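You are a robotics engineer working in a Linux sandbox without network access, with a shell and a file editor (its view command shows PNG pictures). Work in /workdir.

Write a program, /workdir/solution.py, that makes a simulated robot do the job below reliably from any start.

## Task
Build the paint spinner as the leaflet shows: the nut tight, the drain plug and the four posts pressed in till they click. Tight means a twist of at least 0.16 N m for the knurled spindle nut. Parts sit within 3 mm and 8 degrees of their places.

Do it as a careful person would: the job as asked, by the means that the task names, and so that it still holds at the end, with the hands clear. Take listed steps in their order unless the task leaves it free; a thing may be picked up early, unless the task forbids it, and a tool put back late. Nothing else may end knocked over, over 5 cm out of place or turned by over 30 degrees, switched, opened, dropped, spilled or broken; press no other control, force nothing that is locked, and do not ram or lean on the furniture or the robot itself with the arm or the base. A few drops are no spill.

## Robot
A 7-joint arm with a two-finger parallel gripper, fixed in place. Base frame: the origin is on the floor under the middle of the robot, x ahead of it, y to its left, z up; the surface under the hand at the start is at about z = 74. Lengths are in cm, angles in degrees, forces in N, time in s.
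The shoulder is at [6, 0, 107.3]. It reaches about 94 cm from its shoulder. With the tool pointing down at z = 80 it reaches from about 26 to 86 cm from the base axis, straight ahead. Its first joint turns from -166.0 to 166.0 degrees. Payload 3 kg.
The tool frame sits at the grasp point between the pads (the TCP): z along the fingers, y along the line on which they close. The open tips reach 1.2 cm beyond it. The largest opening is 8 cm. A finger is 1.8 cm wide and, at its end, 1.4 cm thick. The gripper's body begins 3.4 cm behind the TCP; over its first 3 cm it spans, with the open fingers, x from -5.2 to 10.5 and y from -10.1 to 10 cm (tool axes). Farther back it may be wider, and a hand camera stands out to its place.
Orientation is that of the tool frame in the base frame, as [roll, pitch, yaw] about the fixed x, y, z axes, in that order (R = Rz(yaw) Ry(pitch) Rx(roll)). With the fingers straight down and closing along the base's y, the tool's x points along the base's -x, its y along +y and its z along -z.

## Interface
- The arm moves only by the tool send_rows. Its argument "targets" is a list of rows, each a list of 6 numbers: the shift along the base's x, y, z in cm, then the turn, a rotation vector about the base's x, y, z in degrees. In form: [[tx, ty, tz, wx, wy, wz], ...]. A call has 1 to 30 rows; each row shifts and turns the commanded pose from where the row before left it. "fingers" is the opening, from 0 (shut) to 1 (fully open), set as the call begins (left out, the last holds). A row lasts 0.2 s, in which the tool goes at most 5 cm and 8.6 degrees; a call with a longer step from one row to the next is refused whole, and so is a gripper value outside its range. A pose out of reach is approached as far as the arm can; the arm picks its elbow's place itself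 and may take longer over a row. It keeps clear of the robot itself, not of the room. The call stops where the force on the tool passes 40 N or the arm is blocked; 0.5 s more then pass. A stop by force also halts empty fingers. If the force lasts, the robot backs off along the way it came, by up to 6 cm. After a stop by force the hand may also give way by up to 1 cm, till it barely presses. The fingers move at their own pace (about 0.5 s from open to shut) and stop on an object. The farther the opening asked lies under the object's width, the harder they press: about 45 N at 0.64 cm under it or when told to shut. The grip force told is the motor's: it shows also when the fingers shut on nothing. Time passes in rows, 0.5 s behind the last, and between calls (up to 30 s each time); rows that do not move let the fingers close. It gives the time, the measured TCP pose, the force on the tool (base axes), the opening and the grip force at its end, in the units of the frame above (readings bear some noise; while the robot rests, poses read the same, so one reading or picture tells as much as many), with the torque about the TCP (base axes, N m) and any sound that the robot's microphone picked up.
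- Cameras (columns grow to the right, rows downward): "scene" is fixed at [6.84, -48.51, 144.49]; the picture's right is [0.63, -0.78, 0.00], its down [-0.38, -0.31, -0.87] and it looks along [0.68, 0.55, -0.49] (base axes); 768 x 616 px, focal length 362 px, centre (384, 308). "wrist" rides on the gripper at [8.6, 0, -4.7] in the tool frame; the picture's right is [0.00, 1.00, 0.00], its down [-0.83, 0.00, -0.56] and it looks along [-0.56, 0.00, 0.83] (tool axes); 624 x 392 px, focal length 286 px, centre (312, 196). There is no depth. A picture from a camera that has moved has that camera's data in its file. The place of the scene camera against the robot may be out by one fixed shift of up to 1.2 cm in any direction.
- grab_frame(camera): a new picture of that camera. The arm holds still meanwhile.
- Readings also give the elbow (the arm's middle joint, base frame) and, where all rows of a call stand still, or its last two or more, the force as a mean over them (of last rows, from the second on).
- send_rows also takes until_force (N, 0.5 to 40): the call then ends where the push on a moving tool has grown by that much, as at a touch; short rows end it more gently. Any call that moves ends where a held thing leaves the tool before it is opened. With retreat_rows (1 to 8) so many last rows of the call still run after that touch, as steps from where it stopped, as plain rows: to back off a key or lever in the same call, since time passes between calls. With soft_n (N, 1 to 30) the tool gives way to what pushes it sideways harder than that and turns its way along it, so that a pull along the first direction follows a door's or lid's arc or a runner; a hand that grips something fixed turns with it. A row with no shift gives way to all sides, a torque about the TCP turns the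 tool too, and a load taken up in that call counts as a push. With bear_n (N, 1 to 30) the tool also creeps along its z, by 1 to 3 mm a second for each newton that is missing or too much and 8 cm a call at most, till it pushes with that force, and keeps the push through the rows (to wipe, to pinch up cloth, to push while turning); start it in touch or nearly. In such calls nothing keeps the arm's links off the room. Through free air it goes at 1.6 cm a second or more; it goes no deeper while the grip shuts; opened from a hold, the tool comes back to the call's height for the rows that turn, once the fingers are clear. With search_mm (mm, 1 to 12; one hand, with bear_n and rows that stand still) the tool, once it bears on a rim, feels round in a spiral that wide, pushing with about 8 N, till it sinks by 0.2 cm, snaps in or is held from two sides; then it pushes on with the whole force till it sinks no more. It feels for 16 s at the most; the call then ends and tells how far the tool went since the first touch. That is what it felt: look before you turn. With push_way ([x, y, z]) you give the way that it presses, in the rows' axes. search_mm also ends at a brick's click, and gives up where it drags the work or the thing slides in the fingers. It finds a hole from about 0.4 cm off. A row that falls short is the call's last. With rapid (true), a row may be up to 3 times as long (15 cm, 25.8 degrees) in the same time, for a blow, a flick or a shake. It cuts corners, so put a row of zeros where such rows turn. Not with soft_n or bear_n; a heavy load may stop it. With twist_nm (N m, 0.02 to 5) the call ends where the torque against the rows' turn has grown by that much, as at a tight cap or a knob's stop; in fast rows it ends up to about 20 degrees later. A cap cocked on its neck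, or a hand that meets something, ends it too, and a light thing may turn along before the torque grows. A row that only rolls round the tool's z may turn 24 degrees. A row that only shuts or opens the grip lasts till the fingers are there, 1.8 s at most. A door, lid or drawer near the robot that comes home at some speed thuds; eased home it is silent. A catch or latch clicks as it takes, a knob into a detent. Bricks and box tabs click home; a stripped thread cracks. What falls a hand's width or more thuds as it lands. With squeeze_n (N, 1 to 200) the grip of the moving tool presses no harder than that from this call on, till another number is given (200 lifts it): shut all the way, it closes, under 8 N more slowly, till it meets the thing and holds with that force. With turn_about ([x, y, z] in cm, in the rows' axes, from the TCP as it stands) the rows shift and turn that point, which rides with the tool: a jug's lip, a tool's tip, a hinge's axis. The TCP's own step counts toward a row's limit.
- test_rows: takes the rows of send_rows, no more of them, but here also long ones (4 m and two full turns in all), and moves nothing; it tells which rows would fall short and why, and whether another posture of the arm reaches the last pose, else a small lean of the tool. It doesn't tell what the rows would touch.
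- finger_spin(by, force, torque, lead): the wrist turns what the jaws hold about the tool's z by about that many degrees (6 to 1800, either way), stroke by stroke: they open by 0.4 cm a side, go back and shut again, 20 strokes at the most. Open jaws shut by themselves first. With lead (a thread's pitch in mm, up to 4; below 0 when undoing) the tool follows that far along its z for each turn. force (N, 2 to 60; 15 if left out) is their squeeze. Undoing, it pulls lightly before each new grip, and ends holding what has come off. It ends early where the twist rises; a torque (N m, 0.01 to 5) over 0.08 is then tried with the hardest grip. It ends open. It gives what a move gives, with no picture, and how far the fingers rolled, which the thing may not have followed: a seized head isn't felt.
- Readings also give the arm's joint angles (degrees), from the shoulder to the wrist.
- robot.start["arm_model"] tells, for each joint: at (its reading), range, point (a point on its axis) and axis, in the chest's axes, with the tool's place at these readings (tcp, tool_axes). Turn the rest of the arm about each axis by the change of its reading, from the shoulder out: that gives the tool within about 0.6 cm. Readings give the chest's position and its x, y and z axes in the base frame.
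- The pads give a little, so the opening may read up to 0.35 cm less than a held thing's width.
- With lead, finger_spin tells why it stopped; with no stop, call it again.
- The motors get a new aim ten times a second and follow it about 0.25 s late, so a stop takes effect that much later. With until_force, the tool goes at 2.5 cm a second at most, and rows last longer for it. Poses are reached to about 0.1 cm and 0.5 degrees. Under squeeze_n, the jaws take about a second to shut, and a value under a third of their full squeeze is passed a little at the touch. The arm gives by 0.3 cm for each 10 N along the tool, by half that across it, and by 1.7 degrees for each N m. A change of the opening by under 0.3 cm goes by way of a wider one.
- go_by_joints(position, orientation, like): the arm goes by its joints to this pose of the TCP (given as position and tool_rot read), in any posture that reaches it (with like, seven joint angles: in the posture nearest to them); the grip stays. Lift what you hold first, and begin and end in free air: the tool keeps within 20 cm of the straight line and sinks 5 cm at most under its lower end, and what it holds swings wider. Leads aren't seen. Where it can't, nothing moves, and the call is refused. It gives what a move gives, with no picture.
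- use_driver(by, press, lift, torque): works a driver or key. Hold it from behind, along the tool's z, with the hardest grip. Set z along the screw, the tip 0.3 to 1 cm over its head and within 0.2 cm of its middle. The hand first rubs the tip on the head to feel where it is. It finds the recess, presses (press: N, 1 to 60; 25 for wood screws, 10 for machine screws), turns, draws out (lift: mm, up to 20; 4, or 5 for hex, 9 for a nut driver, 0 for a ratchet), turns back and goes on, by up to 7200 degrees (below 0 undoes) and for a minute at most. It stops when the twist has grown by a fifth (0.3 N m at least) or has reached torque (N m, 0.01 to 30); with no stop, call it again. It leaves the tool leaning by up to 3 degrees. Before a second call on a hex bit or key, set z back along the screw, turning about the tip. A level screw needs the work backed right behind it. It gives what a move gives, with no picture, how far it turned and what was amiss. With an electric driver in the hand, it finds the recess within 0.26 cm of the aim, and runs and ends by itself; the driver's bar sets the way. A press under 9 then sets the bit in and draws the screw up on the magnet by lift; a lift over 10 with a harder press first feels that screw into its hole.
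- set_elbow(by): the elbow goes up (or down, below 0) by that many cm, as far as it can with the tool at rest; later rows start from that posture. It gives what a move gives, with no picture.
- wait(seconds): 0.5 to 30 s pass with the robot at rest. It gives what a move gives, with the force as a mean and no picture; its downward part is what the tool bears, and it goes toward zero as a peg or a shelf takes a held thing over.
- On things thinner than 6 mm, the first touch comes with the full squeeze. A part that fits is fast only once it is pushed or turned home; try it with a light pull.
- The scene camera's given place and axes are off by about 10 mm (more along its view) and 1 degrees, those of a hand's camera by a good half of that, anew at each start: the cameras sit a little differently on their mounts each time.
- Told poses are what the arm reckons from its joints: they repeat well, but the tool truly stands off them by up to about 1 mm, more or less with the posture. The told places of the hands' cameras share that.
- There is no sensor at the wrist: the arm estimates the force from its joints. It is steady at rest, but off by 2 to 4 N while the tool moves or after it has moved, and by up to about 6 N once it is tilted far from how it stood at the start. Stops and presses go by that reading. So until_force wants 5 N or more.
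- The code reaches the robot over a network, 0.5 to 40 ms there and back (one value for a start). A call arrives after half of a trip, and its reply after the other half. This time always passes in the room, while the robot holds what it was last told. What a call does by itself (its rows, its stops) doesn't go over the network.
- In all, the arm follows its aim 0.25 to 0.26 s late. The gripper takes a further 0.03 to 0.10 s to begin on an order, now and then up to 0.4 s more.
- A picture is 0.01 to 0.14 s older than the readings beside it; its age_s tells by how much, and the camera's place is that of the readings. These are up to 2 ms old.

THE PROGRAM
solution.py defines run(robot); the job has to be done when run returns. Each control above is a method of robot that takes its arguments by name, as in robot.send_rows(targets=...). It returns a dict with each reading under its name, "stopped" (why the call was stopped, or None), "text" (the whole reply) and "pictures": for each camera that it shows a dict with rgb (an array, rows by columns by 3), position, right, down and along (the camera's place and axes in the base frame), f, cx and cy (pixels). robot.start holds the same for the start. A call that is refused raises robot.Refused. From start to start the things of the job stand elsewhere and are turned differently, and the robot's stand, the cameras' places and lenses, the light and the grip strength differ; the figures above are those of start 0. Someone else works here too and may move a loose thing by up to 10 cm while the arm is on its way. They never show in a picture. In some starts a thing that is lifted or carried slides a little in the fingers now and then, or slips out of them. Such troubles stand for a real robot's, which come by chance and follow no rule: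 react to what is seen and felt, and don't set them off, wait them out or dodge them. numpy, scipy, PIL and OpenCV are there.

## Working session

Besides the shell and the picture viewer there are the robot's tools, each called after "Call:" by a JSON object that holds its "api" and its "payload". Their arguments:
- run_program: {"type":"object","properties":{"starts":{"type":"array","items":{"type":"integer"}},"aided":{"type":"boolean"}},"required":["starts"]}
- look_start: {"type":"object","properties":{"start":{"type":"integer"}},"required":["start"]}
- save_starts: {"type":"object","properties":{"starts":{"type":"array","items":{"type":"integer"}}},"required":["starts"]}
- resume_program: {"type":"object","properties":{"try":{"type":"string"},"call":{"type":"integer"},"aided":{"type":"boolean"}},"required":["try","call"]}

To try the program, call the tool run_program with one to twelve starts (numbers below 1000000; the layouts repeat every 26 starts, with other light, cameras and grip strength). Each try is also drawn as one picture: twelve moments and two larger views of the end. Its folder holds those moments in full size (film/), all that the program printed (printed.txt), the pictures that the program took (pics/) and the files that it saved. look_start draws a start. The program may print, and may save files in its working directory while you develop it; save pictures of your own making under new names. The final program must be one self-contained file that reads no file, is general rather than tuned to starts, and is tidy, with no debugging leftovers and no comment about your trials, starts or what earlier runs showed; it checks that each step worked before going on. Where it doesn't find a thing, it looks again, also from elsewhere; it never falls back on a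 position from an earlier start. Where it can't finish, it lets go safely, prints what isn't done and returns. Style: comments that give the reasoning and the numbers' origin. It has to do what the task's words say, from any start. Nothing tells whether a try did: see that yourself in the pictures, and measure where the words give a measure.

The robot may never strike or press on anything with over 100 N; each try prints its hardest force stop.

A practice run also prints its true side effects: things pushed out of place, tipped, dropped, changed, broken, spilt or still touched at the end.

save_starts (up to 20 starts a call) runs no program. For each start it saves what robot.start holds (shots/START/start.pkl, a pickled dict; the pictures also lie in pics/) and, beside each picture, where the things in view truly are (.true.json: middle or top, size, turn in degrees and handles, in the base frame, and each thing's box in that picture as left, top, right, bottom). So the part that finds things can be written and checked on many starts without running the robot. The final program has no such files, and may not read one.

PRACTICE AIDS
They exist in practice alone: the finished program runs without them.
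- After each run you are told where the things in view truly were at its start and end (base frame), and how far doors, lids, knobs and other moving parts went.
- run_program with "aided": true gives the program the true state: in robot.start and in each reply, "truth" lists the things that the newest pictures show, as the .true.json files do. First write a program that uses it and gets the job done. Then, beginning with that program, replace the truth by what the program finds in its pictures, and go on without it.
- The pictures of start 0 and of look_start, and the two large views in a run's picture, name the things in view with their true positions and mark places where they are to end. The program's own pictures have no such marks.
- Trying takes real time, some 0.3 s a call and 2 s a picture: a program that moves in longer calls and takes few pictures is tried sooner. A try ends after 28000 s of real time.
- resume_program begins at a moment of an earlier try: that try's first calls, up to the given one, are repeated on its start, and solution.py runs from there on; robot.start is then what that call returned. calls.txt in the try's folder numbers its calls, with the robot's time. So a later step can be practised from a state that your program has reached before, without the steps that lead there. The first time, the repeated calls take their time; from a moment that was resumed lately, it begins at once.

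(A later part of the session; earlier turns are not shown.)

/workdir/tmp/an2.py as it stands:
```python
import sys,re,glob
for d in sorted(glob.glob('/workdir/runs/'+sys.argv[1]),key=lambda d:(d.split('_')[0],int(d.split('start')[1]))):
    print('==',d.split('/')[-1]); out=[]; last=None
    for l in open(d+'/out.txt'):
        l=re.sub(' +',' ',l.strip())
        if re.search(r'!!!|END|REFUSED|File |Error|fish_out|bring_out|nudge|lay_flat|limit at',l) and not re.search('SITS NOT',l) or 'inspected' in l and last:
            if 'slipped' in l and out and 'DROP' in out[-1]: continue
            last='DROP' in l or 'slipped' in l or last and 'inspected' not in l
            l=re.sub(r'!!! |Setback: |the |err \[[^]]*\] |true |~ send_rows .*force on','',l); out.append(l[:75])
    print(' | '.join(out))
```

Call:
{"api": "run_program", "payload": {"starts": [92,93,97,98,99,100,103,104,105,109]}}

```text
start 92: the program ran to its end; ended at 1186 s after 617 calls; force stops 0; side effects: none; picture: runs/040_start92/film.png
truly, at the start (base frame, cm): splash bowl middle [60.3, 48.0, 76.5], turned -4.0 degrees; spacer sleeve middle [48.1, -2.0, 74.7], turned 157.0 degrees; ball bearing middle [37.4, -2.4, 74.5], turned 56.0 degrees; paint shield middle [59.9, -33.6, 74.6], turned 92.0 degrees; spinner hub middle [89.1, -14.6, 75.6], turned -56.0 degrees; wide washer middle [58.5, -14.0, 74.1], turned -60.0 degrees; red spinner arm middle [56.4, 6.1, 74.4], turned 5.0 degrees; yellow spinner arm middle [72.7, -13.1, 75.6], turned 8.0 degrees; drain plug middle [49.8, -6.3, 75.3], turned -3.0 degrees; red canvas post middle [56.9, -3.2, 76.0], turned 25.0 degrees; red canvas post middle [68.7, 31.9, 76.0], turned -68.0 degrees; yellow canvas post middle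 [83.4, 19.5, 75.6], turned 81.0 degrees; yellow canvas post middle [82.0, -6.0, 75.6], turned 117.0 degrees; knurled spindle nut middle [63.7, -25.5, 74.7], turned -82.0 degrees
truly, at the end (base frame, cm): splash bowl middle [69.1, 18.0, 78.5], turned -90.0 degrees; spacer sleeve middle [69.0, 18.0, 80.9], turned 177.0 degrees; paint shield middle [69.0, 18.0, 83.3], turned 111.0 degrees; spinner hub middle [69.0, 18.0, 85.6], turned -92.0 degrees; wide washer middle [69.0, 18.0, 87.3], turned -89.0 degrees; red spinner arm middle [69.0, 18.0, 86.0], turned -92.0 degrees; yellow spinner arm middle [69.1, 18.0, 86.8], turned -2.0 degrees; drain plug middle [59.7, 18.1, 77.3], turned -63.0 degrees; red canvas post middle [69.2, 26.0, 87.7], turned 46.0 degrees; red canvas post middle [68.8, 10.0, 87.7], turned -18.0 degrees; yellow canvas post middle [61.1, 18.3, 88.1], turned 130.0 degrees; yellow canvas post middle [77.1, 17.7, 88.1], turned 127.0 degrees; knurled spindle nut middle [69.0, 18.0, 88.2], turned -60.0 degrees; cast spinner foot middle [69.0, 18.0, 81.4], turned -90.0 degrees

start 93: the program ran to its end; ended at 1226 s after 627 calls; force stops 0; side effects: none; picture: runs/040_start93/film.png
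truly, at the start (base frame, cm): splash bowl middle [57.7, 51.5, 76.5], turned -74.0 degrees; spacer sleeve middle [59.8, -11.2, 74.7], turned -147.0 degrees; ball bearing middle [54.2, 15.4, 74.5], turned 109.0 degrees; paint shield middle [46.6, -13.0, 74.6], turned -165.0 degrees; spinner hub middle [90.0, -10.5, 75.6], turned 52.0 degrees; wide washer middle [75.5, -23.4, 74.1], turned -92.0 degrees; red spinner arm middle [65.4, -0.9, 75.5], turned -2.0 degrees; yellow spinner arm middle [75.5, -6.6, 75.8], turned -2.0 degrees; drain plug middle [81.7, 35.0, 75.3], turned -37.0 degrees; red canvas post middle [69.6, 11.3, 76.0], turned 23.0 degrees; red canvas post middle [87.0, 15.8, 76.0], turned 46.0 degrees; yellow canvas post middle [58.7, 7.3, 75.6], turned 87.0 degrees; yellow canvas post middle [65.2, 12.3, 75.6], turned -67.0 degrees; knurled spindle nut middle [50.2, 9.3, 74.7], turned -12.0 degrees
truly, at the end (base frame, cm): splash bowl middle [73.9, 23.0, 78.5], turned -92.0 degrees; spacer sleeve middle [74.0, 23.0, 80.9], turned -128.0 degrees; paint shield middle [74.0, 23.0, 83.3], turned -145.0 degrees; spinner hub middle [74.0, 23.0, 85.6], turned 91.0 degrees; wide washer middle [74.0, 23.0, 87.3], turned -147.0 degrees; red spinner arm middle [74.0, 23.0, 86.0], turned 91.0 degrees; yellow spinner arm middle [74.0, 23.0, 86.8], turned 0.0 degrees; drain plug middle [64.5, 23.4, 77.3], turned 103.0 degrees; red canvas post middle [73.8, 31.0, 87.7], turned 84.0 degrees; red canvas post middle [74.2, 15.0, 87.7], turned -4.0 degrees; yellow canvas post middle [66.0, 23.0, 88.1], turned 106.0 degrees; yellow canvas post middle [82.0, 23.0, 88.1], turned -98.0 degrees; knurled spindle nut middle [74.0, 23.0, 88.2], turned 8.0 degrees; cast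 spinner foot middle [74.0, 23.0, 81.4], turned -90.0 degrees

start 97: the program ran to its end; ended at 1075 s after 553 calls; force stops 0; side effects: none; picture: runs/040_start97/film.png
truly, at the start (base frame, cm): splash bowl middle [87.4, 5.5, 76.5], turned 88.0 degrees; spacer sleeve middle [79.3, -41.1, 74.7], turned -109.0 degrees; ball bearing middle [39.9, -33.4, 74.5], turned 44.0 degrees; paint shield middle [23.9, -48.7, 74.6], turned 105.0 degrees; spinner hub middle [49.1, -64.8, 75.6], turned -159.0 degrees; wide washer middle [48.0, -52.5, 74.1], turned -128.0 degrees; red spinner arm middle [49.9, -34.5, 75.4], turned -49.0 degrees; yellow spinner arm middle [58.6, -53.1, 75.4], turned -33.0 degrees; drain plug middle [55.9, -27.3, 75.3], turned 73.0 degrees; red canvas post middle [47.6, -21.4, 76.0], turned -78.0 degrees; red canvas post middle [35.0, -58.2, 76.0], turned -44.0 degrees; yellow canvas post middle [40.0, -46.3, 75.6], turned 9.0 degrees; yellow canvas post middle [45.2, -48.5, 75.6], turned -93.0 degrees; knurled spindle nut middle [46.9, -58.6, 74.7], turned -119.0 degrees; cast spinner foot middle [72.1, -25.5, 81.4], turned -135.0 degrees
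truly, at the end (base frame, cm): splash bowl middle [72.0, -25.5, 78.5], turned -137.0 degrees; spacer sleeve middle [72.1, -25.4, 80.9], turned 2.0 degrees; paint shield middle [72.1, -25.4, 83.3], turned 85.0 degrees; spinner hub middle [72.1, -25.4, 85.6], turned 137.0 degrees; wide washer middle [72.1, -25.4, 87.3], turned -156.0 degrees; red spinner arm middle [72.1, -25.3, 86.0], turned 47.0 degrees; yellow spinner arm middle [72.1, -25.4, 86.8], turned -44.0 degrees; drain plug middle [65.6, -18.6, 77.3], turned -177.0 degrees; red canvas post middle [77.5, -19.5, 87.7], turned -97.0 degrees; red canvas post middle [66.6, -31.2, 87.7], turned -74.0 degrees; yellow canvas post middle [66.4, -19.8, 88.1], turned -11.0 degrees; yellow canvas post middle [77.9, -30.9, 88.1], turned -114.0 degrees; knurled spindle nut middle [72.1, -25.4, 88.2], turned -139.0 degrees; cast spinner foot middle [72.1, -25.4, 81.4], turned -135.0 degrees

start 98: the program ran to its end; ended at 693 s after 401 calls; force stops 0; side effects: none; picture: runs/040_start98/film.png
truly, at the start (base frame, cm): splash bowl middle [62.1, 50.7, 76.5], turned 62.0 degrees; spacer sleeve middle [91.6, -3.1, 74.7], turned -143.0 degrees; ball bearing middle [49.3, 7.3, 74.5], turned 124.0 degrees; paint shield middle [84.6, -15.0, 74.6], turned 29.0 degrees; spinner hub middle [70.7, -11.9, 75.6], turned -134.0 degrees; wide washer middle [77.2, -15.0, 74.1], turned -95.0 degrees; red spinner arm middle [76.0, 1.0, 75.8], turned -4.0 degrees; yellow spinner arm middle [76.7, -4.8, 75.8], turned 5.0 degrees; drain plug middle [83.5, -27.6, 75.3], turned -141.0 degrees; red canvas post middle [55.1, 2.4, 76.0], turned 168.0 degrees; red canvas post middle [94.5, 1.8, 76.0],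 turned 98.0 degrees; yellow canvas post middle [54.5, -12.7, 75.6], turned 138.0 degrees; yellow canvas post middle [55.7, -23.5, 75.6], turned 90.0 degrees; knurled spindle nut middle [69.8, -27.1, 74.7], turned 134.0 degrees
truly, at the end (base frame, cm): splash bowl middle [74.0, 22.9, 78.5], turned -88.0 degrees; spacer sleeve middle [100.0, -1.9, 74.7], turned -160.0 degrees; ball bearing middle [49.3, 7.3, 74.5], turned 124.0 degrees; paint shield middle [84.6, -15.0, 74.6], turned 29.0 degrees; spinner hub middle [70.7, -11.9, 75.6], turned -134.0 degrees; wide washer middle [77.2, -15.0, 74.1], turned -95.0 degrees; red spinner arm middle [76.0, 1.0, 75.8], turned -4.0 degrees; yellow spinner arm middle [76.7, -4.8, 75.8], turned 5.0 degrees; drain plug middle [64.6, 22.6, 77.3], turned 104.0 degrees; red canvas post middle [55.1, 2.4, 76.0], turned 168.0 degrees; red canvas post middle [63.0, -18.5, 76.0], turned -152.0 degrees; yellow canvas post middle [54.5, -12.7, 75.6], turned 138.0 degrees; yellow canvas post middle [55.7, -23.5, 75.6], turned 90.0 degrees; knurled spindle nut middle [69.8, -27.1, 74.7], turned 134.0 degrees; cast spinner foot middle [74.0, 23.0, 81.4], turned -90.0 degrees

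start 99: the program ran to its end; ended at 983 s after 517 calls; force stops 0; side effects: none; picture: runs/040_start99/film.png
truly, at the start (base frame, cm): splash bowl middle [52.0, 47.9, 76.5], turned -97.0 degrees; spacer sleeve middle [55.0, -26.3, 74.7], turned -174.0 degrees; ball bearing middle [49.2, -18.9, 74.5], turned -138.0 degrees; paint shield middle [76.0, -15.8, 74.6], turned -118.0 degrees; spinner hub middle [84.4, -10.8, 75.6], turned 29.0 degrees; wide washer middle [61.1, -14.4, 74.1], turned -91.0 degrees; red spinner arm middle [72.1, 1.6, 75.8], turned 2.0 degrees; yellow spinner arm middle [70.5, -5.5, 75.8], turned -1.0 degrees; drain plug middle [59.2, 2.0, 75.3], turned 110.0 degrees; red canvas post middle [51.4, 27.4, 76.0], turned -24.0 degrees; red canvas post middle [54.2, -5.4, 76.0], turned -76.0 degrees; yellow canvas post middle [55.8, 20.6, 75.6], turned 177.0 degrees; yellow canvas post middle [50.7, 8.0, 75.6], turned 14.0 degrees; knurled spindle nut middle [60.5, -19.5, 74.7], turned -128.0 degrees
truly, at the end (base frame, cm): splash bowl middle [68.9, 23.0, 78.5], turned -89.0 degrees; spacer sleeve middle [69.0, 23.0, 80.9], turned -153.0 degrees; paint shield middle [69.0, 23.0, 83.3], turned -98.0 degrees; spinner hub middle [69.0, 23.0, 85.6], turned -86.0 degrees; wide washer middle [69.0, 23.0, 87.3], turned -116.0 degrees; red spinner arm middle [69.0, 23.0, 86.0], turned 95.0 degrees; yellow spinner arm middle [69.0, 23.0, 86.8], turned 4.0 degrees; drain plug middle [59.5, 22.8, 77.3], turned 60.0 degrees; red canvas post middle [68.3, 31.0, 87.7], turned 6.0 degrees; red canvas post middle [69.6, 15.0, 87.7], turned -67.0 degrees; yellow canvas post middle [77.0, 23.6, 88.1], turned -173.0 degrees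; yellow canvas post middle [61.0, 22.5, 88.1], turned 33.0 degrees; knurled spindle nut middle [69.0, 23.0, 88.2], turned -108.0 degrees; cast spinner foot middle [69.0, 23.0, 81.4], turned -90.0 degrees

start 100: the program ran to its end; ended at 1045 s after 543 calls; force stops 0; side effects: none; picture: runs/040_start100/film.png
truly, at the start (base frame, cm): splash bowl middle [73.0, 48.4, 76.5], turned 110.0 degrees; spacer sleeve middle [83.6, -8.5, 74.7], turned 147.0 degrees; ball bearing middle [53.5, -30.7, 74.5], turned -34.0 degrees; paint shield middle [86.5, -32.9, 74.6], turned -176.0 degrees; spinner hub middle [56.0, -1.1, 75.6], turned 136.0 degrees; wide washer middle [78.6, -31.3, 74.1], turned -58.0 degrees; red spinner arm middle [58.4, -14.0, 75.3], turned -4.0 degrees; yellow spinner arm middle [64.8, -22.6, 75.7], turned -6.0 degrees; drain plug middle [72.4, -41.0, 75.3], turned -151.0 degrees; red canvas post middle [49.6, 2.4, 76.0], turned -22.0 degrees; red canvas post middle [75.9, -6.2, 76.0], turned -75.0 degrees; yellow canvas post middle [81.2, -14.1, 75.6], turned -153.0 degrees; yellow canvas post middle [78.8, -26.9, 75.6], turned 116.0 degrees; knurled spindle nut middle [66.1, -42.9, 74.7], turned 173.0 degrees
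truly, at the end (base frame, cm): splash bowl middle [69.1, 7.9, 78.5], turned -92.0 degrees; spacer sleeve middle [69.1, 7.9, 80.9], turned 158.0 degrees; paint shield middle [69.1, 7.9, 83.3], turned 43.0 degrees; spinner hub middle [69.0, 8.0, 85.6], turned -91.0 degrees; wide washer middle [69.1, 7.9, 87.3], turned -155.0 degrees; red spinner arm middle [69.0, 8.0, 86.0], turned 89.0 degrees; yellow spinner arm middle [69.1, 8.0, 86.8], turned -1.0 degrees; drain plug middle [59.7, 8.1, 77.3], turned 159.0 degrees; red canvas post middle [68.9, 0.0, 87.7], turned -22.0 degrees; red canvas post middle [69.1, 16.0, 87.7], turned -164.0 degrees; yellow canvas post middle [77.1, 7.9, 88.1], turned -143.0 degrees; yellow canvas post middle [61.1, 8.1, 88.1], turned 126.0 degrees; knurled spindle nut middle [69.0, 7.9, 88.2], turned -178.0 degrees; cast spinner foot middle [69.0, 7.9, 81.4], turned -90.0 degrees

start 103: the program ran to its end; ended at 1349 s after 739 calls; force stops 0; side effects: none; picture: runs/040_start103/film.png
truly, at the start (base frame, cm): splash bowl middle [13.7, 79.4, 76.5], turned 17.0 degrees; spacer sleeve middle [52.8, 11.4, 74.7], turned -135.0 degrees; ball bearing middle [41.9, 45.4, 74.5], turned -111.0 degrees; paint shield middle [78.5, 18.3, 74.6], turned -91.0 degrees; spinner hub middle [42.6, 28.7, 75.6], turned 62.0 degrees; wide washer middle [54.7, 31.1, 74.1], turned -22.0 degrees; red spinner arm middle [65.8, 51.0, 75.5], turned 41.0 degrees; yellow spinner arm middle [67.1, 39.3, 74.4], turned 44.0 degrees; drain plug middle [29.1, 50.6, 75.3], turned -142.0 degrees; red canvas post middle [52.8, 67.7, 76.0], turned 71.0 degrees; red canvas post middle [33.8, 71.9, 76.0], turned 93.0 degrees; yellow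 canvas post middle [56.7, 60.2, 75.6], turned -21.0 degrees; yellow canvas post middle [78.7, 32.0, 75.6], turned 53.0 degrees; knurled spindle nut middle [59.2, 27.1, 74.7], turned 80.0 degrees
truly, at the end (base frame, cm): splash bowl middle [43.1, 61.4, 78.5], turned -47.0 degrees; spacer sleeve middle [43.1, 61.5, 80.9], turned -45.0 degrees; paint shield middle [43.1, 61.5, 83.3], turned -31.0 degrees; spinner hub middle [43.1, 61.6, 85.6], turned 44.0 degrees; wide washer middle [43.1, 61.5, 87.3], turned 46.0 degrees; red spinner arm middle [43.1, 61.6, 86.0], turned 134.0 degrees; yellow spinner arm middle [43.1, 61.6, 86.8], turned 43.0 degrees; drain plug middle [36.2, 55.0, 77.3], turned 78.0 degrees; red canvas post middle [48.6, 55.8, 87.7], turned 107.0 degrees; red canvas post middle [37.6, 67.4, 87.7], turned -126.0 degrees; yellow canvas post middle [48.9, 67.1, 88.1], turned 29.0 degrees; yellow canvas post middle [37.3, 56.1, 88.1], turned 113.0 degrees; knurled spindle nut middle [43.1, 61.5, 88.2], turned 138.0 degrees; cast spinner foot middle [43.1, 61.5, 81.4], turned -45.0 degrees

start 104: the program ran to its end; ended at 1316 s after 718 calls; force stops 0; side effects: none; picture: runs/040_start104/film.png
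truly, at the start (base frame, cm): splash bowl middle [69.7, 63.0, 76.5], turned -144.0 degrees; spacer sleeve middle [58.0, 23.5, 74.7], turned 122.0 degrees; ball bearing middle [55.4, 18.6, 74.5], turned 81.0 degrees; paint shield middle [73.5, -22.7, 74.6], turned -83.0 degrees; spinner hub middle [49.0, 9.8, 75.6], turned -113.0 degrees; wide washer middle [83.7, -2.5, 74.1], turned -55.0 degrees; red spinner arm middle [77.0, 9.7, 75.8], turned 1.0 degrees; yellow spinner arm middle [76.5, 4.6, 75.8], turned -2.0 degrees; drain plug middle [83.7, -9.0, 75.3], turned -135.0 degrees; red canvas post middle [65.0, -11.1, 76.0], turned -34.0 degrees; red canvas post middle [87.6, 33.9, 76.0], turned 36.0 degrees; yellow canvas post middle [88.5, 15.4, 75.6], turned 41.0 degrees; yellow canvas post middle [82.4, 14.0, 75.6], turned 72.0 degrees; knurled spindle nut middle [65.5, -1.2, 74.7], turned -122.0 degrees
truly, at the end (base frame, cm): splash bowl middle [73.9, 33.2, 78.5], turned -89.0 degrees; spacer sleeve middle [73.9, 33.1, 80.9], turned 151.0 degrees; paint shield middle [73.9, 33.1, 83.3], turned -53.0 degrees; spinner hub middle [73.9, 33.1, 85.6], turned -179.0 degrees; wide washer middle [74.0, 33.1, 87.3], turned -14.0 degrees; red spinner arm middle [73.9, 33.2, 86.0], turned -89.0 degrees; yellow spinner arm middle [73.9, 33.2, 86.8], turned 1.0 degrees; drain plug middle [64.5, 33.0, 77.3], turned -135.0 degrees; red canvas post middle [74.1, 25.2, 87.7], turned -14.0 degrees; red canvas post middle [73.8, 41.2, 87.7], turned -123.0 degrees; yellow canvas post middle [65.9, 33.0, 88.1], turned -148.0 degrees; yellow canvas post middle [81.9, 33.3, 88.1], turned 12.0 degrees; knurled spindle nut middle [73.9, 33.1, 88.2], turned -111.0 degrees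; cast spinner foot middle [73.9, 33.1, 81.4], turned -88.0 degrees

start 105: the program ran to its end; ended at 1055 s after 550 calls; force stops 0; side effects: none; picture: runs/040_start105/film.png
truly, at the start (base frame, cm): splash bowl middle [11.8, 80.3, 76.5], turned -48.0 degrees; spacer sleeve middle [70.0, 36.5, 74.7], turned 96.0 degrees; ball bearing middle [51.8, 51.0, 74.5], turned -146.0 degrees; paint shield middle [66.0, 15.2, 74.6], turned -123.0 degrees; spinner hub middle [47.8, 29.3, 75.6], turned 146.0 degrees; wide washer middle [66.3, 25.9, 74.1], turned -49.0 degrees; red spinner arm middle [58.4, 43.2, 75.8], turned 46.0 degrees; yellow spinner arm middle [65.6, 43.0, 75.8], turned 44.0 degrees; drain plug middle [35.7, 34.2, 75.3], turned 90.0 degrees; red canvas post middle [23.2, 65.7, 76.0], turned -134.0 degrees; red canvas post middle [57.1, 47.3, 74.7], turned -123.0 degrees; yellow canvas post middle [29.9, 63.9, 75.6], turned -99.0 degrees; yellow canvas post middle [85.6, 34.4, 75.6], turned 23.0 degrees; knurled spindle nut middle [56.0, 14.6, 74.7], turned 121.0 degrees
truly, at the end (base frame, cm): splash bowl middle [43.1, 61.4, 78.5], turned -45.0 degrees; spacer sleeve middle [43.1, 61.5, 80.9], turned 153.0 degrees; paint shield middle [43.0, 61.5, 83.3], turned -63.0 degrees; spinner hub middle [43.1, 61.5, 85.6], turned 138.0 degrees; wide washer middle [43.1, 61.5, 87.3], turned -58.0 degrees; red spinner arm middle [43.0, 61.5, 86.0], turned 139.0 degrees; yellow spinner arm middle [43.1, 61.5, 86.8], turned 48.0 degrees; drain plug middle [36.4, 54.8, 77.3], turned 140.0 degrees; red canvas post middle [49.0, 56.2, 87.7], turned -84.0 degrees; red canvas post middle [37.0, 66.8, 87.7], turned -84.0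 degrees; yellow canvas post middle [48.4, 67.4, 88.1], turned -99.0 degrees; yellow canvas post middle [37.7, 55.5, 88.1], turned 43.0 degrees; knurled spindle nut middle [43.1, 61.5, 88.2], turned -179.0 degrees; cast spinner foot middle [43.1, 61.5, 81.4], turned -45.0 degrees

start 109: the program ran to its end; ended at 808 s after 476 calls; force stops 0; side effects: none; picture: runs/040_start109/film.png
truly, at the start (base frame, cm): splash bowl middle [73.8, -0.6, 76.5], turned 130.0 degrees; spacer sleeve middle [31.3, -60.0, 74.7], turned 42.0 degrees; ball bearing middle [33.6, -47.5, 74.5], turned -47.0 degrees; paint shield middle [32.8, -78.1, 74.6], turned 26.0 degrees; spinner hub middle [53.2, -19.4, 75.6], turned 105.0 degrees; wide washer middle [28.6, -64.0, 74.7], turned -128.0 degrees; red spinner arm middle [45.5, -51.0, 75.8], turned -46.0 degrees; yellow spinner arm middle [39.8, -59.4, 75.1], turned -45.0 degrees; drain plug middle [69.3, -48.4, 75.3], turned -123.0 degrees; red canvas post middle [41.7, -28.6, 76.0], turned 107.0 degrees; red canvas post middle [76.4, -38.0, 76.0], turned -69.0 degrees; yellow canvas post middle [51.9, -63.3, 75.6], turned 79.0 degrees; yellow canvas post middle [47.7, -72.0, 75.6], turned -4.0 degrees; knurled spindle nut middle [64.4, -51.6, 74.7], turned 6.0 degrees
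truly, at the end (base frame, cm): splash bowl middle [61.5, -36.0, 78.5], turned -133.0 degrees; paint shield middle [61.6, -36.1, 83.3], turned -105.0 degrees; spinner hub middle [61.5, -36.1, 85.6], turned 136.0 degrees; wide washer middle [28.6, -64.0, 74.7], turned -128.0 degrees; red spinner arm middle [61.5, -36.1, 86.0], turned 46.0 degrees; yellow spinner arm middle [101.9, 4.7, 74.4], turned -73.0 degrees; drain plug middle [54.7, -29.6, 77.3], turned -113.0 degrees; red canvas post middle [41.7, -28.6, 76.0], turned 107.0 degrees; yellow canvas post middle [51.9, -63.3, 75.6], turned 79.0 degrees; yellow canvas post middle [47.7, -72.0, 75.6], turned -4.0 degrees; knurled spindle nut middle [64.4, -51.6, 74.7], turned 6.0 degrees
```

```bash
cd /workdir; python tmp/an2.py 'runs/040*' | cut -c1-170 | head -70; tail -60 runs/040_start98/out.txt | cut -c1-170
```

```text
 137     confirm support 0.83 plug [ 83.55 -27.66  75.35] tilt 0
 154 !!! Setback: the plug does not click.
 154 set_down
 170   inspected plug [49.93 31.78 75.35] tilt 0
 179 mount plug 1
 189   find_drain support 0.95 drain [64.65 22.62 76.22] tilt 0
 196   inspected plug [49.93 31.77 75.35] tilt 0
 196   pick plug cost 0.3 lean 5/5 play 1.8 at [49.96 31.77 76.85]
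 200     confirm support 0.94 plug [49.92 31.79 75.35] tilt 0
 212   ~ send_rows [64.65, 22.61, 78.81] F [0.8, -0.1, 0.6] w 1.52 snap  stopped in row 3: it sank and bears again, or is held from two sides; the commanded pose is now t
 219   sits plug [64.65 22.62 77.3 ] tilt 0 | foot [74.03 22.9 ]
 219 mount sleeve 0
 219   pick sleeve cost 1.5 lean 30/30 play 1.8 at [91.45 -3.16 75.64]
 224     confirm support 0.92 sleeve [91.61 -3.17 74.75] tilt 0
 230     LOSE pick sleeve [91.68 -3.2  74.75] tilt 0
 230 !!! Setback: the fingers missed the sleeve.
 239 mount sleeve 1
 239   seek sleeve
 260   inspected sleeve [100.    -1.92  74.75] tilt 0
 260   shift sleeve
 260     shift red post
 260       pick red post cost 5.7 lean 50/50 play 1.8 at [94.23  1.62 76.92]
 266         confirm support 0.76 red post [94.54  1.79 76.05] tilt 0
 272       set_down
 290         inspected red post [ 63.06 -18.57  76.05] tilt 0
 290   shift sleeve
 290     nudge sleeve
 290 !!! Setback: the fingers can't get at the sleeve.
 299 mount sleeve 2
 308   inspected sleeve [99.99 -1.91 74.75] tilt 0
 308   shift sleeve
 308     nudge sleeve
 308 !!! Setback: the fingers can't get at the sleeve.
 316 mount sleeve 3
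 325   inspected sleeve [100.    -1.91  74.75] tilt 0
 325   shift sleeve
 325     nudge sleeve
 325 !!! Setback: the fingers can't get at the sleeve.
 334 mount sleeve 4
 343   inspected sleeve [100.01  -1.92  74.75] tilt 0
 343   shift sleeve
 343     nudge sleeve
 343 !!! Setback: the fingers can't get at the sleeve.
 352 mount sleeve 5
 363   inspected sleeve [100.01  -1.9   74.75] tilt 0
 363   shift sleeve
 363     nudge sleeve
 363 !!! Setback: the fingers can't get at the sleeve.
 371 mount sleeve 6
 380   inspected sleeve [100.02  -1.92  74.75] tilt 0
 380   shift sleeve
 380     nudge sleeve
 380 !!! Setback: the fingers can't get at the sleeve.
 388 mount sleeve 7
 398   inspected sleeve [100.02  -1.91  74.75] tilt 0
 398   shift sleeve
 398     nudge sleeve
 398 !!! Setback: the fingers can't get at the sleeve.
 401 !!! Not done: sleeve not in place, bearing not in place, shield not in place, hub not in place, red arm not in place, yellow arm not in place, washer not in place, n
 401 END clock 693.1 cpu 150 pictures 99
```

```bash
cd /workdir && tail -70 runs/040_start109/out.txt | cut -c1-170; cat src/f_motion.py | sed -n 1,110p
```

```text
 258     confirm support 0.94 bearing [ 39.75 -44.    74.5 ] tilt 0
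 278     sits support 0.78 bearing [ 61.49 -36.09  82.3 ] tilt 0
 278   sits bearing [ 61.46 -36.06  82.2 ] tilt 0 | foot [ 61.46 -36.06]
 278 mount shield 0
 278   pick shield cost 0.5 lean 15/15 play 1.8 at [ 32.77 -77.91  75.54]
 284     confirm support 0.86 shield [ 32.77 -78.09  74.65] tilt 0
 299   ~ send_rows [61.63, -36.18, 87.54] F [1.4, -0.5, 1.2] w 5.12   stopped in row 20: the force on the tool changed by as much as was asked; the commanded pose now lie
 306     sits support 0.74 shield [ 61.5  -36.11  83.32] tilt 0
 306   sits shield [ 61.46 -36.06  83.35] tilt 0 | foot [ 61.46 -36.06]
 306 mount hub 0
 306   pick hub cost 0.0 lean 0/0 play 1.8 at [ 53.12 -19.45  75.5 ]
 309     confirm support 0.78 hub [ 53.13 -19.43  75.56] tilt 0
 330     sits support 0.77 hub [ 61.54 -36.1   85.48] tilt 0
 330   sits hub [ 61.46 -36.06  85.56] tilt 0 | foot [ 61.46 -36.06]
 330 mount red arm 0
 330   pick red arm cost 0.5 lean 2/0 play 1.8 at [ 16.25 -52.23  75.45]
 335     confirm support 0.92 red arm [ 16.28 -52.2   74.35] tilt 2
 344   ~ send_rows [45.22, -47.12, 84.56] F [-1.0, 0.9, 1.8] w 0.0   stopped in row 11: the held thing left the tool; the commanded pose is now the measured one
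 344   LOSE check_hold red arm [ 45.24 -47.12  83.46] tilt 1
 344 !!! Setback: the red arm slipped out of the fingers.
 353 mount red arm 1
 353   seek red arm
 367   inspected red arm [ 42.58 -48.43  75.78] tilt 0
 367   pick red arm cost 1.5 lean 10/10 play 0.9 at [ 43.7  -48.71  76.87]
 371     confirm support 0.87 red arm [ 42.64 -48.42  75.78] tilt 0
 391     sits support 0.75 red arm [ 61.45 -36.1   85.88] tilt 0
 391   sits red arm [ 61.42 -36.09  86.  ] tilt 0 | foot [ 61.46 -36.06]
 391 mount yellow arm 0
 398   inspected yellow arm [ 39.76 -59.39  75.15] tilt 35
 398   shift yellow arm
 398     pick yellow arm cost 4.8 lean 0/35 play 1.8 at [ 39.76 -59.39  75.35]
 401       confirm support 0.96 yellow arm [ 39.79 -59.41  75.15] tilt 35
 407     set_down
 413       ~ send_rows [21.03, -48.61, 76.94] F [-0.2, 0.6, 1.3] w 0.7   stopped in row 13: the force on the tool changed by as much as was asked; the commanded pose now 
 414       ~ send_rows [21.04, -48.63, 76.94] F [-1.3, -0.7, -2.0] w 0.7   stopped in row 3: the force on the tool changed by as much as was asked; the commanded pose now
 414 !!! Setback: the yellow arm can't be set down there.
 414 set_down
 423   ~ send_rows [67.89, -2.9, 76.91] F [0.1, -1.2, 0.2] w 0.76   stopped in row 13: the force on the tool changed by as much as was asked; the commanded pose now lies 
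 424   ~ send_rows [67.81, -2.94, 76.93] F [0.6, 0.0, 1.9] w 0.76   stopped in row 3: the force on the tool changed by as much as was asked; the commanded pose now lies o
 424 !!! Setback: the yellow arm can't be set down there.
 424 set_down
 428   ~ send_rows [77.45, 9.08, 76.91] F [-0.2, 0.5, -1.2] w 0.76   stopped in row 13: the force on the tool changed by as much as was asked; the commanded pose now lies
 429   ~ send_rows [77.43, 9.05, 76.91] F [0.5, 0.7, 1.4] w 0.76   stopped in row 3: the force on the tool changed by as much as was asked; the commanded pose now lies on
 429 !!! Setback: the yellow arm can't be set down there.
 429 set_down
 434   ~ send_rows [82.22, -8.98, 76.9] F [-0.6, 0.8, 0.9] w 0.76   stopped in row 13: the force on the tool changed by as much as was asked; the commanded pose now lies 
 435   ~ send_rows [82.23, -8.93, 76.89] F [-0.1, 0.4, 0.0] w 0.76   stopped in row 3: the force on the tool changed by as much as was asked; the commanded pose now lies 
 435 !!! Setback: the yellow arm can't be set down there.
 435 set_down
 440   ~ send_rows [56.96, -6.6, 76.91] F [-1.9, 1.3, 2.1] w 0.76   stopped in row 13: the force on the tool changed by as much as was asked; the commanded pose now lies 
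 441   ~ send_rows [56.98, -6.6, 76.9] F [-0.7, 0.9, 2.5] w 0.76   stopped in row 3: the force on the tool changed by as much as was asked; the commanded pose now lies on
 441 !!! Setback: the yellow arm can't be set down there.
 441 set_down
 451   ~ send_rows [13.81, -58.26, 76.91] F [0.9, 1.6, 2.0] w 0.76   stopped in row 13: the force on the tool changed by as much as was asked; the commanded pose now lies
 452   ~ send_rows [13.89, -58.21, 76.91] F [0.5, 2.4, 0.0] w 0.76   stopped in row 3: the force on the tool changed by as much as was asked; the commanded pose now lies 
 452 !!! Setback: the yellow arm can't be set down there.
 452 set_down
 457   ~ send_rows [27.06, -37.73, 76.92] F [-0.1, 1.3, 1.1] w 0.76   stopped in row 13: the force on the tool changed by as much as was asked; the commanded pose now lie
 458   ~ send_rows [27.04, -37.8, 76.91] F [0.3, 0.6, 0.5] w 0.76   stopped in row 3: the force on the tool changed by as much as was asked; the commanded pose now lies o
 458 !!! Setback: the yellow arm can't be set down there.
 458 set_down
 462   ~ send_rows [30.61, -46.16, 76.9] F [0.4, 1.1, 3.2] w 0.76   stopped in row 13: the force on the tool changed by as much as was asked; the commanded pose now lies 
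 463   ~ send_rows [30.62, -46.18, 76.9] F [1.4, 0.0, 1.2] w 0.76   stopped in row 3: the force on the tool changed by as much as was asked; the commanded pose now lies o
 463 !!! Setback: the yellow arm can't be set down there.
 463 set_down
 472   ~ send_rows [90.55, 1.82, 81.65] F [1.2, 0.2, 0.2] w 0.0   stopped in row 1: the held thing left the tool; the commanded pose is now the measured one
 472   LOSE check_hold yellow arm [90.63  1.84 81.47] tilt 60
 472 !!! Setback: the yellow arm slipped out of the fingers.
 476 !!! Not done: yellow arm not in place, washer not in place, nut not in place, red post not in place, red post not in place, yellow post not in place, yellow post not
 476 END clock 808.3 cpu 78 pictures 81
# ---------------------------------------------------------------- the arm

# From the arm model: the shoulder, the two links, and the wrist's place behind and beside the TCP.
SHOULDER = np.array([6.0, 0.0, 107.3])
UPPER_ARM, UPPER_ARM_BEND, FOREARM, FOREARM_BEND = 32.66, 14.6, 39.28, 12.1
WRIST_BACK, WRIST_SIDE = 20.7, 8.8
# Its joints' ranges, less a margin, and less the stretched elbow and twisted wrist where rows go astray.
JOINT_RANGES = np.array([(-160, -97, -160, 33, -110, -24, -198), (160, 97, 160, 168, 110, 170, 108)])
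WRIST_GIVE = 1.7  # degrees for each N m
FINGERS_DOWN = np.diag([-1.0, 1.0, -1.0])
FULL_OPENING = 8.0
STILL = [0.0] * 6
SQUEEZE = 27  # ample for the heaviest part, and within any gripper's strength
TIP = 1.17  # how far the fingertips reach beyond the TCP, as felt on the table


def hand_turn(yaw, lean=0.0):
    """Fingers down, the camera looking toward yaw, the tips then swung that way by lean."""
    return turn(Z * yaw) @ turn(-Y * lean) @ FINGERS_DOWN


def bearing_of(point):
    return heading(np.asarray(point)[:2] - SHOULDER[:2])


def range_of(point):
    return length(np.asarray(point)[..., :2] - SHOULDER[:2])


def around(bearing, distance, z):
    return np.r_[SHOULDER[:2], z] + toward(bearing) * distance


Posture = collections.namedtuple("Posture", "joints wrist forearm")


@functools.lru_cache(maxsize=4)
def posture(tool):
    """The arm with its elbow up: its joint angles (the fourth 0 beyond reach) and two links' frames."""
    knuckle = tool.p - WRIST_BACK * tool.axis - SHOULDER
    outward = swing(-Z, tool.axis) @ toward(heading(knuckle))
    angles = np.radians(np.arange(-100, 101, 2))
    side = np.outer(np.cos(angles), outward) + np.outer(np.sin(angles), np.cross(tool.axis, outward))
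    wrist = knuckle - WRIST_SIDE * side
    span = length(wrist)
    rise = np.arcsin(wrist[:, 2] / span)
    corner = [np.arccos(np.clip((a * a + span ** 2 - b * b) / (2 * a * span), -1, 1))
              for a, b in ((UPPER_ARM, FOREARM), (FOREARM, UPPER_ARM))]
    upper = rise + corner[0] + np.radians(UPPER_ARM_BEND)
    lower = rise - corner[1] - np.radians(FOREARM_BEND)
    level = unit(wrist * LEVEL)
    forearm = level * np.cos(lower)[:, None] + np.outer(np.sin(lower), Z)
    # The sixth joint's axis has to be square to the forearm.
    hinge = np.cross(tool.axis, side)
    k = np.argmin(abs(np.sum(hinge * forearm, 1)) + 0.03 * abs(angles))
    across = np.cross(level[k], Z)
    joints = np.degrees([
        np.arctan2(level[k, 1], level[k, 0]), np.pi / 2 - upper[k], 0,
        (upper[k] - lower[k]) * (span[k] < UPPER_ARM + FOREARM - 0.25),
        np.arctan2(np.cross(across, hinge[k]) @ forearm[k], across @ hinge[k]),
        np.arctan2(forearm[k] @ side[k], forearm[k] @ tool.axis),
        np.arctan2(side[k] @ tool.R[:, 1], -side[k] @ tool.R[:, 0])])
    joints[6] = wrap(joints[6] + 45) - 45
    frames = [np.c_[np.cross(hinge[k], z), hinge[k], z] for z in (tool.axis, forearm[k])]
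    return Posture(joints, *(Pose(SHOULDER + wrist[k], R) for R in frames))


def strain(tool):
    """0 for a pose in easy reach, growing toward the joints' ends, and endless beyond them."""
    j = posture(tool).joints
    spare = np.r_[j - JOINT_RANGES[0], JOINT_RANGES[1] - j]
    return np.inf if spare.min() < 0 else np.sum(np.maximum(1 - spare / 20, 0))


def to_polar(tool):
    """Bearing, range, height, lean (2) and roll: the values in which ways are drawn straight.

    That keeps a way within reach, and the roll on the side that the last joint allows.
    """
    bearing = bearing_of(tool.p)
    local = turn(-Z * bearing) @ tool.R
    lean = swing(-Z, local[:, 2])
    roll = heading(-(lean.T @ local)[:, 0])
    seventh = posture(tool).joints[6]
    return np.r_[bearing, range_of(tool.p), tool.p[2], turn_of(lean)[:2], wrap(roll + seventh) - seventh]


def from_polar(v):
    return Pose(around(*v[:3]), turn(Z * v[0]) @ turn([v[3], v[4], 0]) @ hand_turn(v[5]))


def sweep(start, goal, step):
    """The poses of a way round the robot, no more than a row apart."""
    a, b = to_polar(start), to_polar(goal)
    d = b - a
    distance = length(np.array([np.radians(d[0]) * max(a[1], b[1]), d[1], d[2]]))
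    n = int(max(distance / step, (abs(d[0] + d[5]) + length(d[3:5])) / 7.5)) + 1
    return [from_polar(a + d * (k + 1) / n) for k in range(n)]


def rows_between(a, b, step=4.9):
    change = np.r_[b.p - a.p, turn_of(b.R @ a.R.T)]
    n = int(max(length(change[:3]) / step, length(change[3:]) / 8.5)) + 1
    return [(change / n).tolist()] * n


def viewpoint(point, yaw, lean, distance):
    """The tool pose that has the point in the middle of the picture, at that distance."""
    R = hand_turn(yaw, lean)
    return Pose(point - R @ MOUNT.out(Z * distance), R)
```

```bash
cd /workdir && sed -n 110,200p src/f_motion.py; grep -nE '^ *(22[0-9]|23[0-1]) ' runs/040_start98/io.txt | cut -c1-220; echo; grep -nE '^ *(40[0-9]|41[0-4]) ' runs/040_start109/io.txt | cut -c1-220; ls runs/040_start109/film | head -20
```

```text
    return Pose(point - R @ MOUNT.out(Z * distance), R)


class Setback(Exception):
    """A step has not worked, and may be tried again."""


class Arm:
    """The robot's controls, with the latest readings and the pose that was last commanded."""

    def __init__(self, robot):
        self.robot, self.lens, self.clicked = robot, Lens(), False
        self.note(robot.start)
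        self.aim = self.pose

    def note(self, reply):
        self.reply = reply
        self.pose = Pose(reply["position"],
                         Rotation.from_euler("xyz", reply["tool_rot"], degrees=True).as_matrix())
        self.opening = reply["grip_width"]
        self.stopped = reply["stopped"] or ""
        self.clicked |= "snap" in str(reply.get("heard", ""))

    def send(self, rows, goal, **options):
        """Runs the rows that lead to the goal; tells whether the tool got there."""
        for k in range(0, len(rows), 30):
            self.note(self.robot.send_rows(targets=rows[k:k + 30], **options))
            if self.stopped:
                break
        arrived = not self.stopped and self.near(goal, 0.8, 2.5)
        self.aim = goal if arrived else self.pose
        return arrived

    def near(self, goal, distance, angle):
        return length(goal.p - self.pose.p) < distance and length(turn_of(goal.R @ self.pose.R.T)) < angle

    def follow(self, poses, step=4.9, **options):
        rows = [row for a, b in zip([self.aim] + poses, poses) for row in rows_between(a, b, step)]
        return self.send(rows, poses[-1], **options)

    def settle(self, goal, within=(0.06, 0.06, 0.12)):
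        """Makes up for what the joints' friction leaves short of a nearby goal.

        Each move scatters by about 0.035 cm of itself, so only a part of the error is taken off.
        """
        for _ in range(5):
            if np.any(abs(goal.p - self.pose.p) > within):
                self.send([[*map(float, 0.6 * (goal.p - self.pose.p)), 0.0, 0.0, 0.0]], goal)
        self.aim = goal

    def feel(self, goal, step, force=6):
        """Goes to the goal unless it meets something; 6 N is just over the force's error."""
        return self.follow([goal], step, until_force=force)

    def approach(self, goal, step):
        """Feels along a way that ought to be free. The force's error can feign a touch, so it tries twice."""
        return self.feel(goal, step) or self.feel(goal, step, 9)

    def press(self, force, search):
        """Bears down, and feels round for a way in if the part sits on a rim."""
        self.send([STILL] * 3, self.aim, bear_n=force, search_mm=search, push_way=[0, 0, -1])
        self.aim = self.pose

    def square_up(self, limit):
        """Rows let the elbow drift sideways, which would end at a joint's limit: bring it back up."""
        if abs(self.reply["joint angles"][2]) > limit:
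            angles = Rotation.from_matrix(self.aim.R).as_euler("xyz", degrees=True)
            with contextlib.suppress(self.robot.Refused):
                self.note(self.robot.go_by_joints(position=self.aim.p.tolist(), orientation=angles.tolist(),
                                                  like=posture(self.aim).joints.tolist()))

    def spin(self, angle, torque, lead):
        self.note(self.robot.finger_spin(by=angle, force=SQUEEZE, torque=torque, lead=lead))
        self.aim = self.pose

    def open(self, width):
        self.send([STILL] * 2, self.aim, fingers=float(min(width / FULL_OPENING, 1)))

    def shut(self):
        """Softly at first, so that a part lines itself up with the pads."""
        for squeeze in (6, SQUEEZE):
            self.send([STILL] * 6, self.aim, fingers=0.0, squeeze_n=squeeze)

    def look(self):
        return View(self.robot.grab_frame(camera="wrist")["pictures"]["wrist"], self.lens, self.opening)


171:220 send_r {'targets': ([15.23, -11.09, -2.59, 1.52, -11.56, 55.0], 10), 'fingers': 1.0} -> 372.3 [79.88, 11.58, 85.43] [-170.8, -9.6, -59.7] F [1.7, 1.5, -0.4] T [-0.04, 0.24, 0.21] w 7.99 0.1 j [2, 45, 9, 88, -19, 
172:221 send_r {'targets': ([11.56, -14.7, -2.59, -19.44, -13.32, 45.78], 9), 'fingers': 1.0} -> 374.6 [91.44, -3.18, 82.8] [179.7, -29.9, -9.8] F [2.9, 0.8, -0.4] T [-0.19, 0.45, 0.18] w 7.99 0.0 j [-11, 66, 14, 61, -32
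173:222 go_by_ {} -> 375.8 [91.45, -3.13, 82.9] [-179.9, -29.9, -10.0] F [1.9, 0.5, -1.3] T [-0.03, 0.11, 0.14] w 7.99 0.1 j [-3, 65, 2, 62, -12, 24, -163]  
174:223 send_r {'targets': ([0.0, -0.0, -0.29, 0.0, -0.0, -0.0], 1)} -> 376.5 [91.44, -3.15, 82.7] [179.9, -30.0, -10.0] F [1.9, -0.5, -1.6] T [0.07, 0.07, 0.44] w 7.99 0.0 j [-3, 65, 1, 62, -12, 24, -163]  
175:225 send_r {'targets': ([0.0, 0.0, 0.0, 0.0, 0.0, 0.0], 2), 'fingers': 0.4974999999999997} -> 377.6 [91.44, -3.15, 82.69] [179.9, -30.0, -10.0] F [1.3, -0.8, -0.9] T [0.06, 0.05, 0.46] w 4.0 0.0 j [-3, 65, 1, 62, -12
176:226 send_r {'targets': ([0.0, 0.0, -6.4, 0.0, 0.0, 0.0], 13), 'until_force': 6} -> 380.7 [91.47, -3.16, 76.36] [-180.0, -30.0, -10.0] F [3.1, -0.2, -0.8] T [-0.06, 0.28, 0.29] w 4.0 0.1 j [-3, 75, 1, 54, -13, 22, -16
177:227 send_r {'targets': ([0.0, 0.0, -0.6, 0.0, 0.0, 0.0], 5), 'until_force': 6} -> 382.2 [91.44, -3.12, 75.68] [179.9, -30.0, -10.0] F [2.3, 2.0, -2.1] T [-0.08, 0.02, 0.08] w 4.0 0.0 j [-3, 76, 1, 53, -13, 22, -162] 
178:228 send_r {'targets': ([0.0, 0.0, 0.0, 0.0, 0.0, 0.0], 6), 'fingers': 0.0, 'squeeze_n': 6} -> 386.1 [91.43, -3.12, 75.66] [179.9, -29.9, -10.0] F [2.8, 2.2, -2.3] T [-0.16, 0.05, 0.21] w 0.0 16.0 j [-3, 76, 1, 53, -
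179:229 send_r {'targets': ([0.0, 0.0, 0.0, 0.0, 0.0, 0.0], 6), 'fingers': 0.0, 'squeeze_n': 27} -> 387.8 [91.43, -3.12, 75.66] [180.0, -29.9, -10.0] F [2.6, 2.4, -2.1] T [-0.19, 0.08, 0.21] w 0.0 15.5 j [-3, 76, 1, 53, 
180:230 send_r {'targets': ([0.0, 0.0, 0.0, 0.0, 0.0, 0.0], 2), 'fingers': 0.4974999999999997} -> 389.4 [91.43, -3.12, 75.66] [179.9, -29.9, -10.0] F [3.1, 2.0, -2.4] T [-0.16, 0.15, 0.29] w 4.0 0.1 j [-3, 76, 1, 53, -13
181:231 send_r {'targets': ([0.0, 0.0, 5.86, 0.0, 0.0, 0.0], 3)} -> 390.5 [91.43, -3.17, 81.36] [179.9, -29.9, -9.9] F [2.6, 0.5, -1.2] T [-0.13, 0.18, 0.28] w 4.0 0.1 j [-4, 67, 2, 61, -14, 23, -162]  

320:400 send_r {'targets': ([0.0, 0.0, -1.25, 0.0, 0.0, -0.0], 1)} -> 669.5 [39.76, -59.47, 82.31] [-179.9, 0.1, 135.4] F [-0.3, -1.1, -1.1] T [0.08, -0.08, 0.03] w 8.0 0.0 j [-58, 42, -3, 95, 3, 43, -17]  
321:402 send_r {'targets': ([0.0, 0.0, 0.0, 0.0, 0.0, 0.0], 2), 'fingers': 0.5688051407970346} -> 670.7 [39.75, -59.46, 82.28] [-179.9, 0.1, 135.4] F [-0.7, -0.7, 0.3] T [0.04, -0.07, -0.05] w 4.6 0.0 j [-58, 42, -3, 95,
322:403 send_r {'targets': ([0.0, 0.0, -6.4, 0.0, 0.0, 0.0], 13), 'until_force': 6} -> 673.8 [39.73, -59.42, 75.93] [-180.0, 0.1, 135.4] F [0.5, -0.9, 1.3] T [0.11, 0.0, 0.08] w 4.6 0.1 j [-58, 49, -3, 93, 3, 38, -18]  
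323:404 send_r {'targets': ([0.0, 0.0, -0.6, 0.0, 0.0, 0.0], 5), 'until_force': 6} -> 675.3 [39.73, -59.44, 75.29] [-179.9, 0.1, 135.4] F [0.4, 1.4, 1.7] T [-0.24, -0.08, 0.03] w 4.6 0.1 j [-58, 50, -3, 92, 3, 38, -18]  
324:405 send_r {'targets': ([0.0, 0.0, 0.0, 0.0, 0.0, 0.0], 6), 'fingers': 0.0, 'squeeze_n': 6} -> 678.6 [39.73, -59.45, 75.31] [-179.9, 0.1, 135.4] F [-0.1, 0.8, 1.3] T [-0.2, -0.12, 0.03] w 2.68 4.5 j [-58, 50, -3, 92,
325:406 send_r {'targets': ([0.0, 0.0, 0.0, 0.0, 0.0, 0.0], 6), 'fingers': 0.0, 'squeeze_n': 27} -> 680.3 [39.73, -59.45, 75.31] [-179.9, 0.1, 135.4] F [0.0, 1.4, 1.5] T [-0.24, -0.1, 0.02] w 2.6 20.9 j [-58, 50, -3, 92,
326:407 send_r {'targets': ([0.0, 0.0, 2.0, 0.0, 0.0, 0.0], 7), 'until_force': 15} -> 682.2 [39.73, -59.44, 77.34] [-179.9, 0.1, 135.4] F [0.5, 1.8, -0.2] T [-0.26, -0.03, 0.03] w 0.74 21.8 j [-58, 48, -3, 93, 3, 39, -18
327:408 send_r {'targets': ([0.0, 0.0, 4.15, 0.0, 0.0, 0.0], 4)} -> 683.7 [39.74, -59.37, 81.49] [-179.9, 0.1, 135.4] F [0.5, 2.9, 1.0] T [-0.32, -0.08, -0.06] w 0.74 21.5 j [-59, 43, -2, 95, 2, 42, -17]  
328:409 send_r {'targets': ([-14.92, 7.83, 0.0, -5.26, 10.56, -27.0], 10)} -> 686.3 [24.83, -51.56, 81.52] [-168.4, -0.8, 108.1] F [0.0, -0.6, 0.3] T [-0.03, -0.04, 0.04] w 0.7 21.9 j [-48, 27, -19, 126, -6, 30, 11]  
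329:410 go_by_ {} -> 687.5 [24.83, -51.55, 81.52] [-168.4, -0.9, 108.2] F [1.0, 1.3, -0.3] T [-0.17, 0.03, 0.07] w 0.7 21.7 j [-67, 26, -2, 125, -20, 32, 21]  
330:411 send_r {'targets': ([-3.79, 2.97, 0.0, -1.9, 3.17, -7.99], 3)} -> 688.6 [21.04, -48.6, 81.49] [-164.9, -0.1, 100.2] F [2.1, 0.2, -0.1] T [-0.04, 0.15, 0.07] w 0.7 22.1 j [-64, 22, -7, 132, -24, 31, 31]  
331:412 send_r {'targets': ([0.0, 0.0, -0.44, 0.0, -0.0, 0.0], 1)} -> 689.3 [21.06, -48.64, 81.04] [-165.0, 0.0, 100.2] F [0.4, 0.2, 1.8] T [-0.12, 0.02, 0.08] w 0.7 21.9 j [-64, 23, -7, 132, -24, 30, 32]  
332:413 send_r {'targets': ([0.0, 0.0, -5.0, 0.0, 0.0, 0.0], 13), 'until_force': 6} -> 692.4 [21.03, -48.61, 76.94] [-164.9, 0.0, 100.1] F [-0.2, 0.6, 1.3] T [-0.18, -0.12, 0.05] w 0.7 22.0 j [-62, 29, -8, 131, -26, 26, 
333:414 send_r {'targets': ([0.02, 0.02, -0.88, -0.04, 0.02, -0.06], 3), 'until_force': 9} -> 693.5 [21.04, -48.63, 76.94] [-164.9, 0.0, 100.1] F [-1.3, -0.7, -2.0] T [-0.03, -0.21, 0.02] w 0.7 21.9 j [-62, 29, -8, 131, 
00_0s.png
01_27s.png
02_64s.png
03_85s.png
04_141s.png
05_190s.png
06_271s.png
07_336s.png
08_416s.png
09_516s.png
10_712s.png
11_808s.png
```

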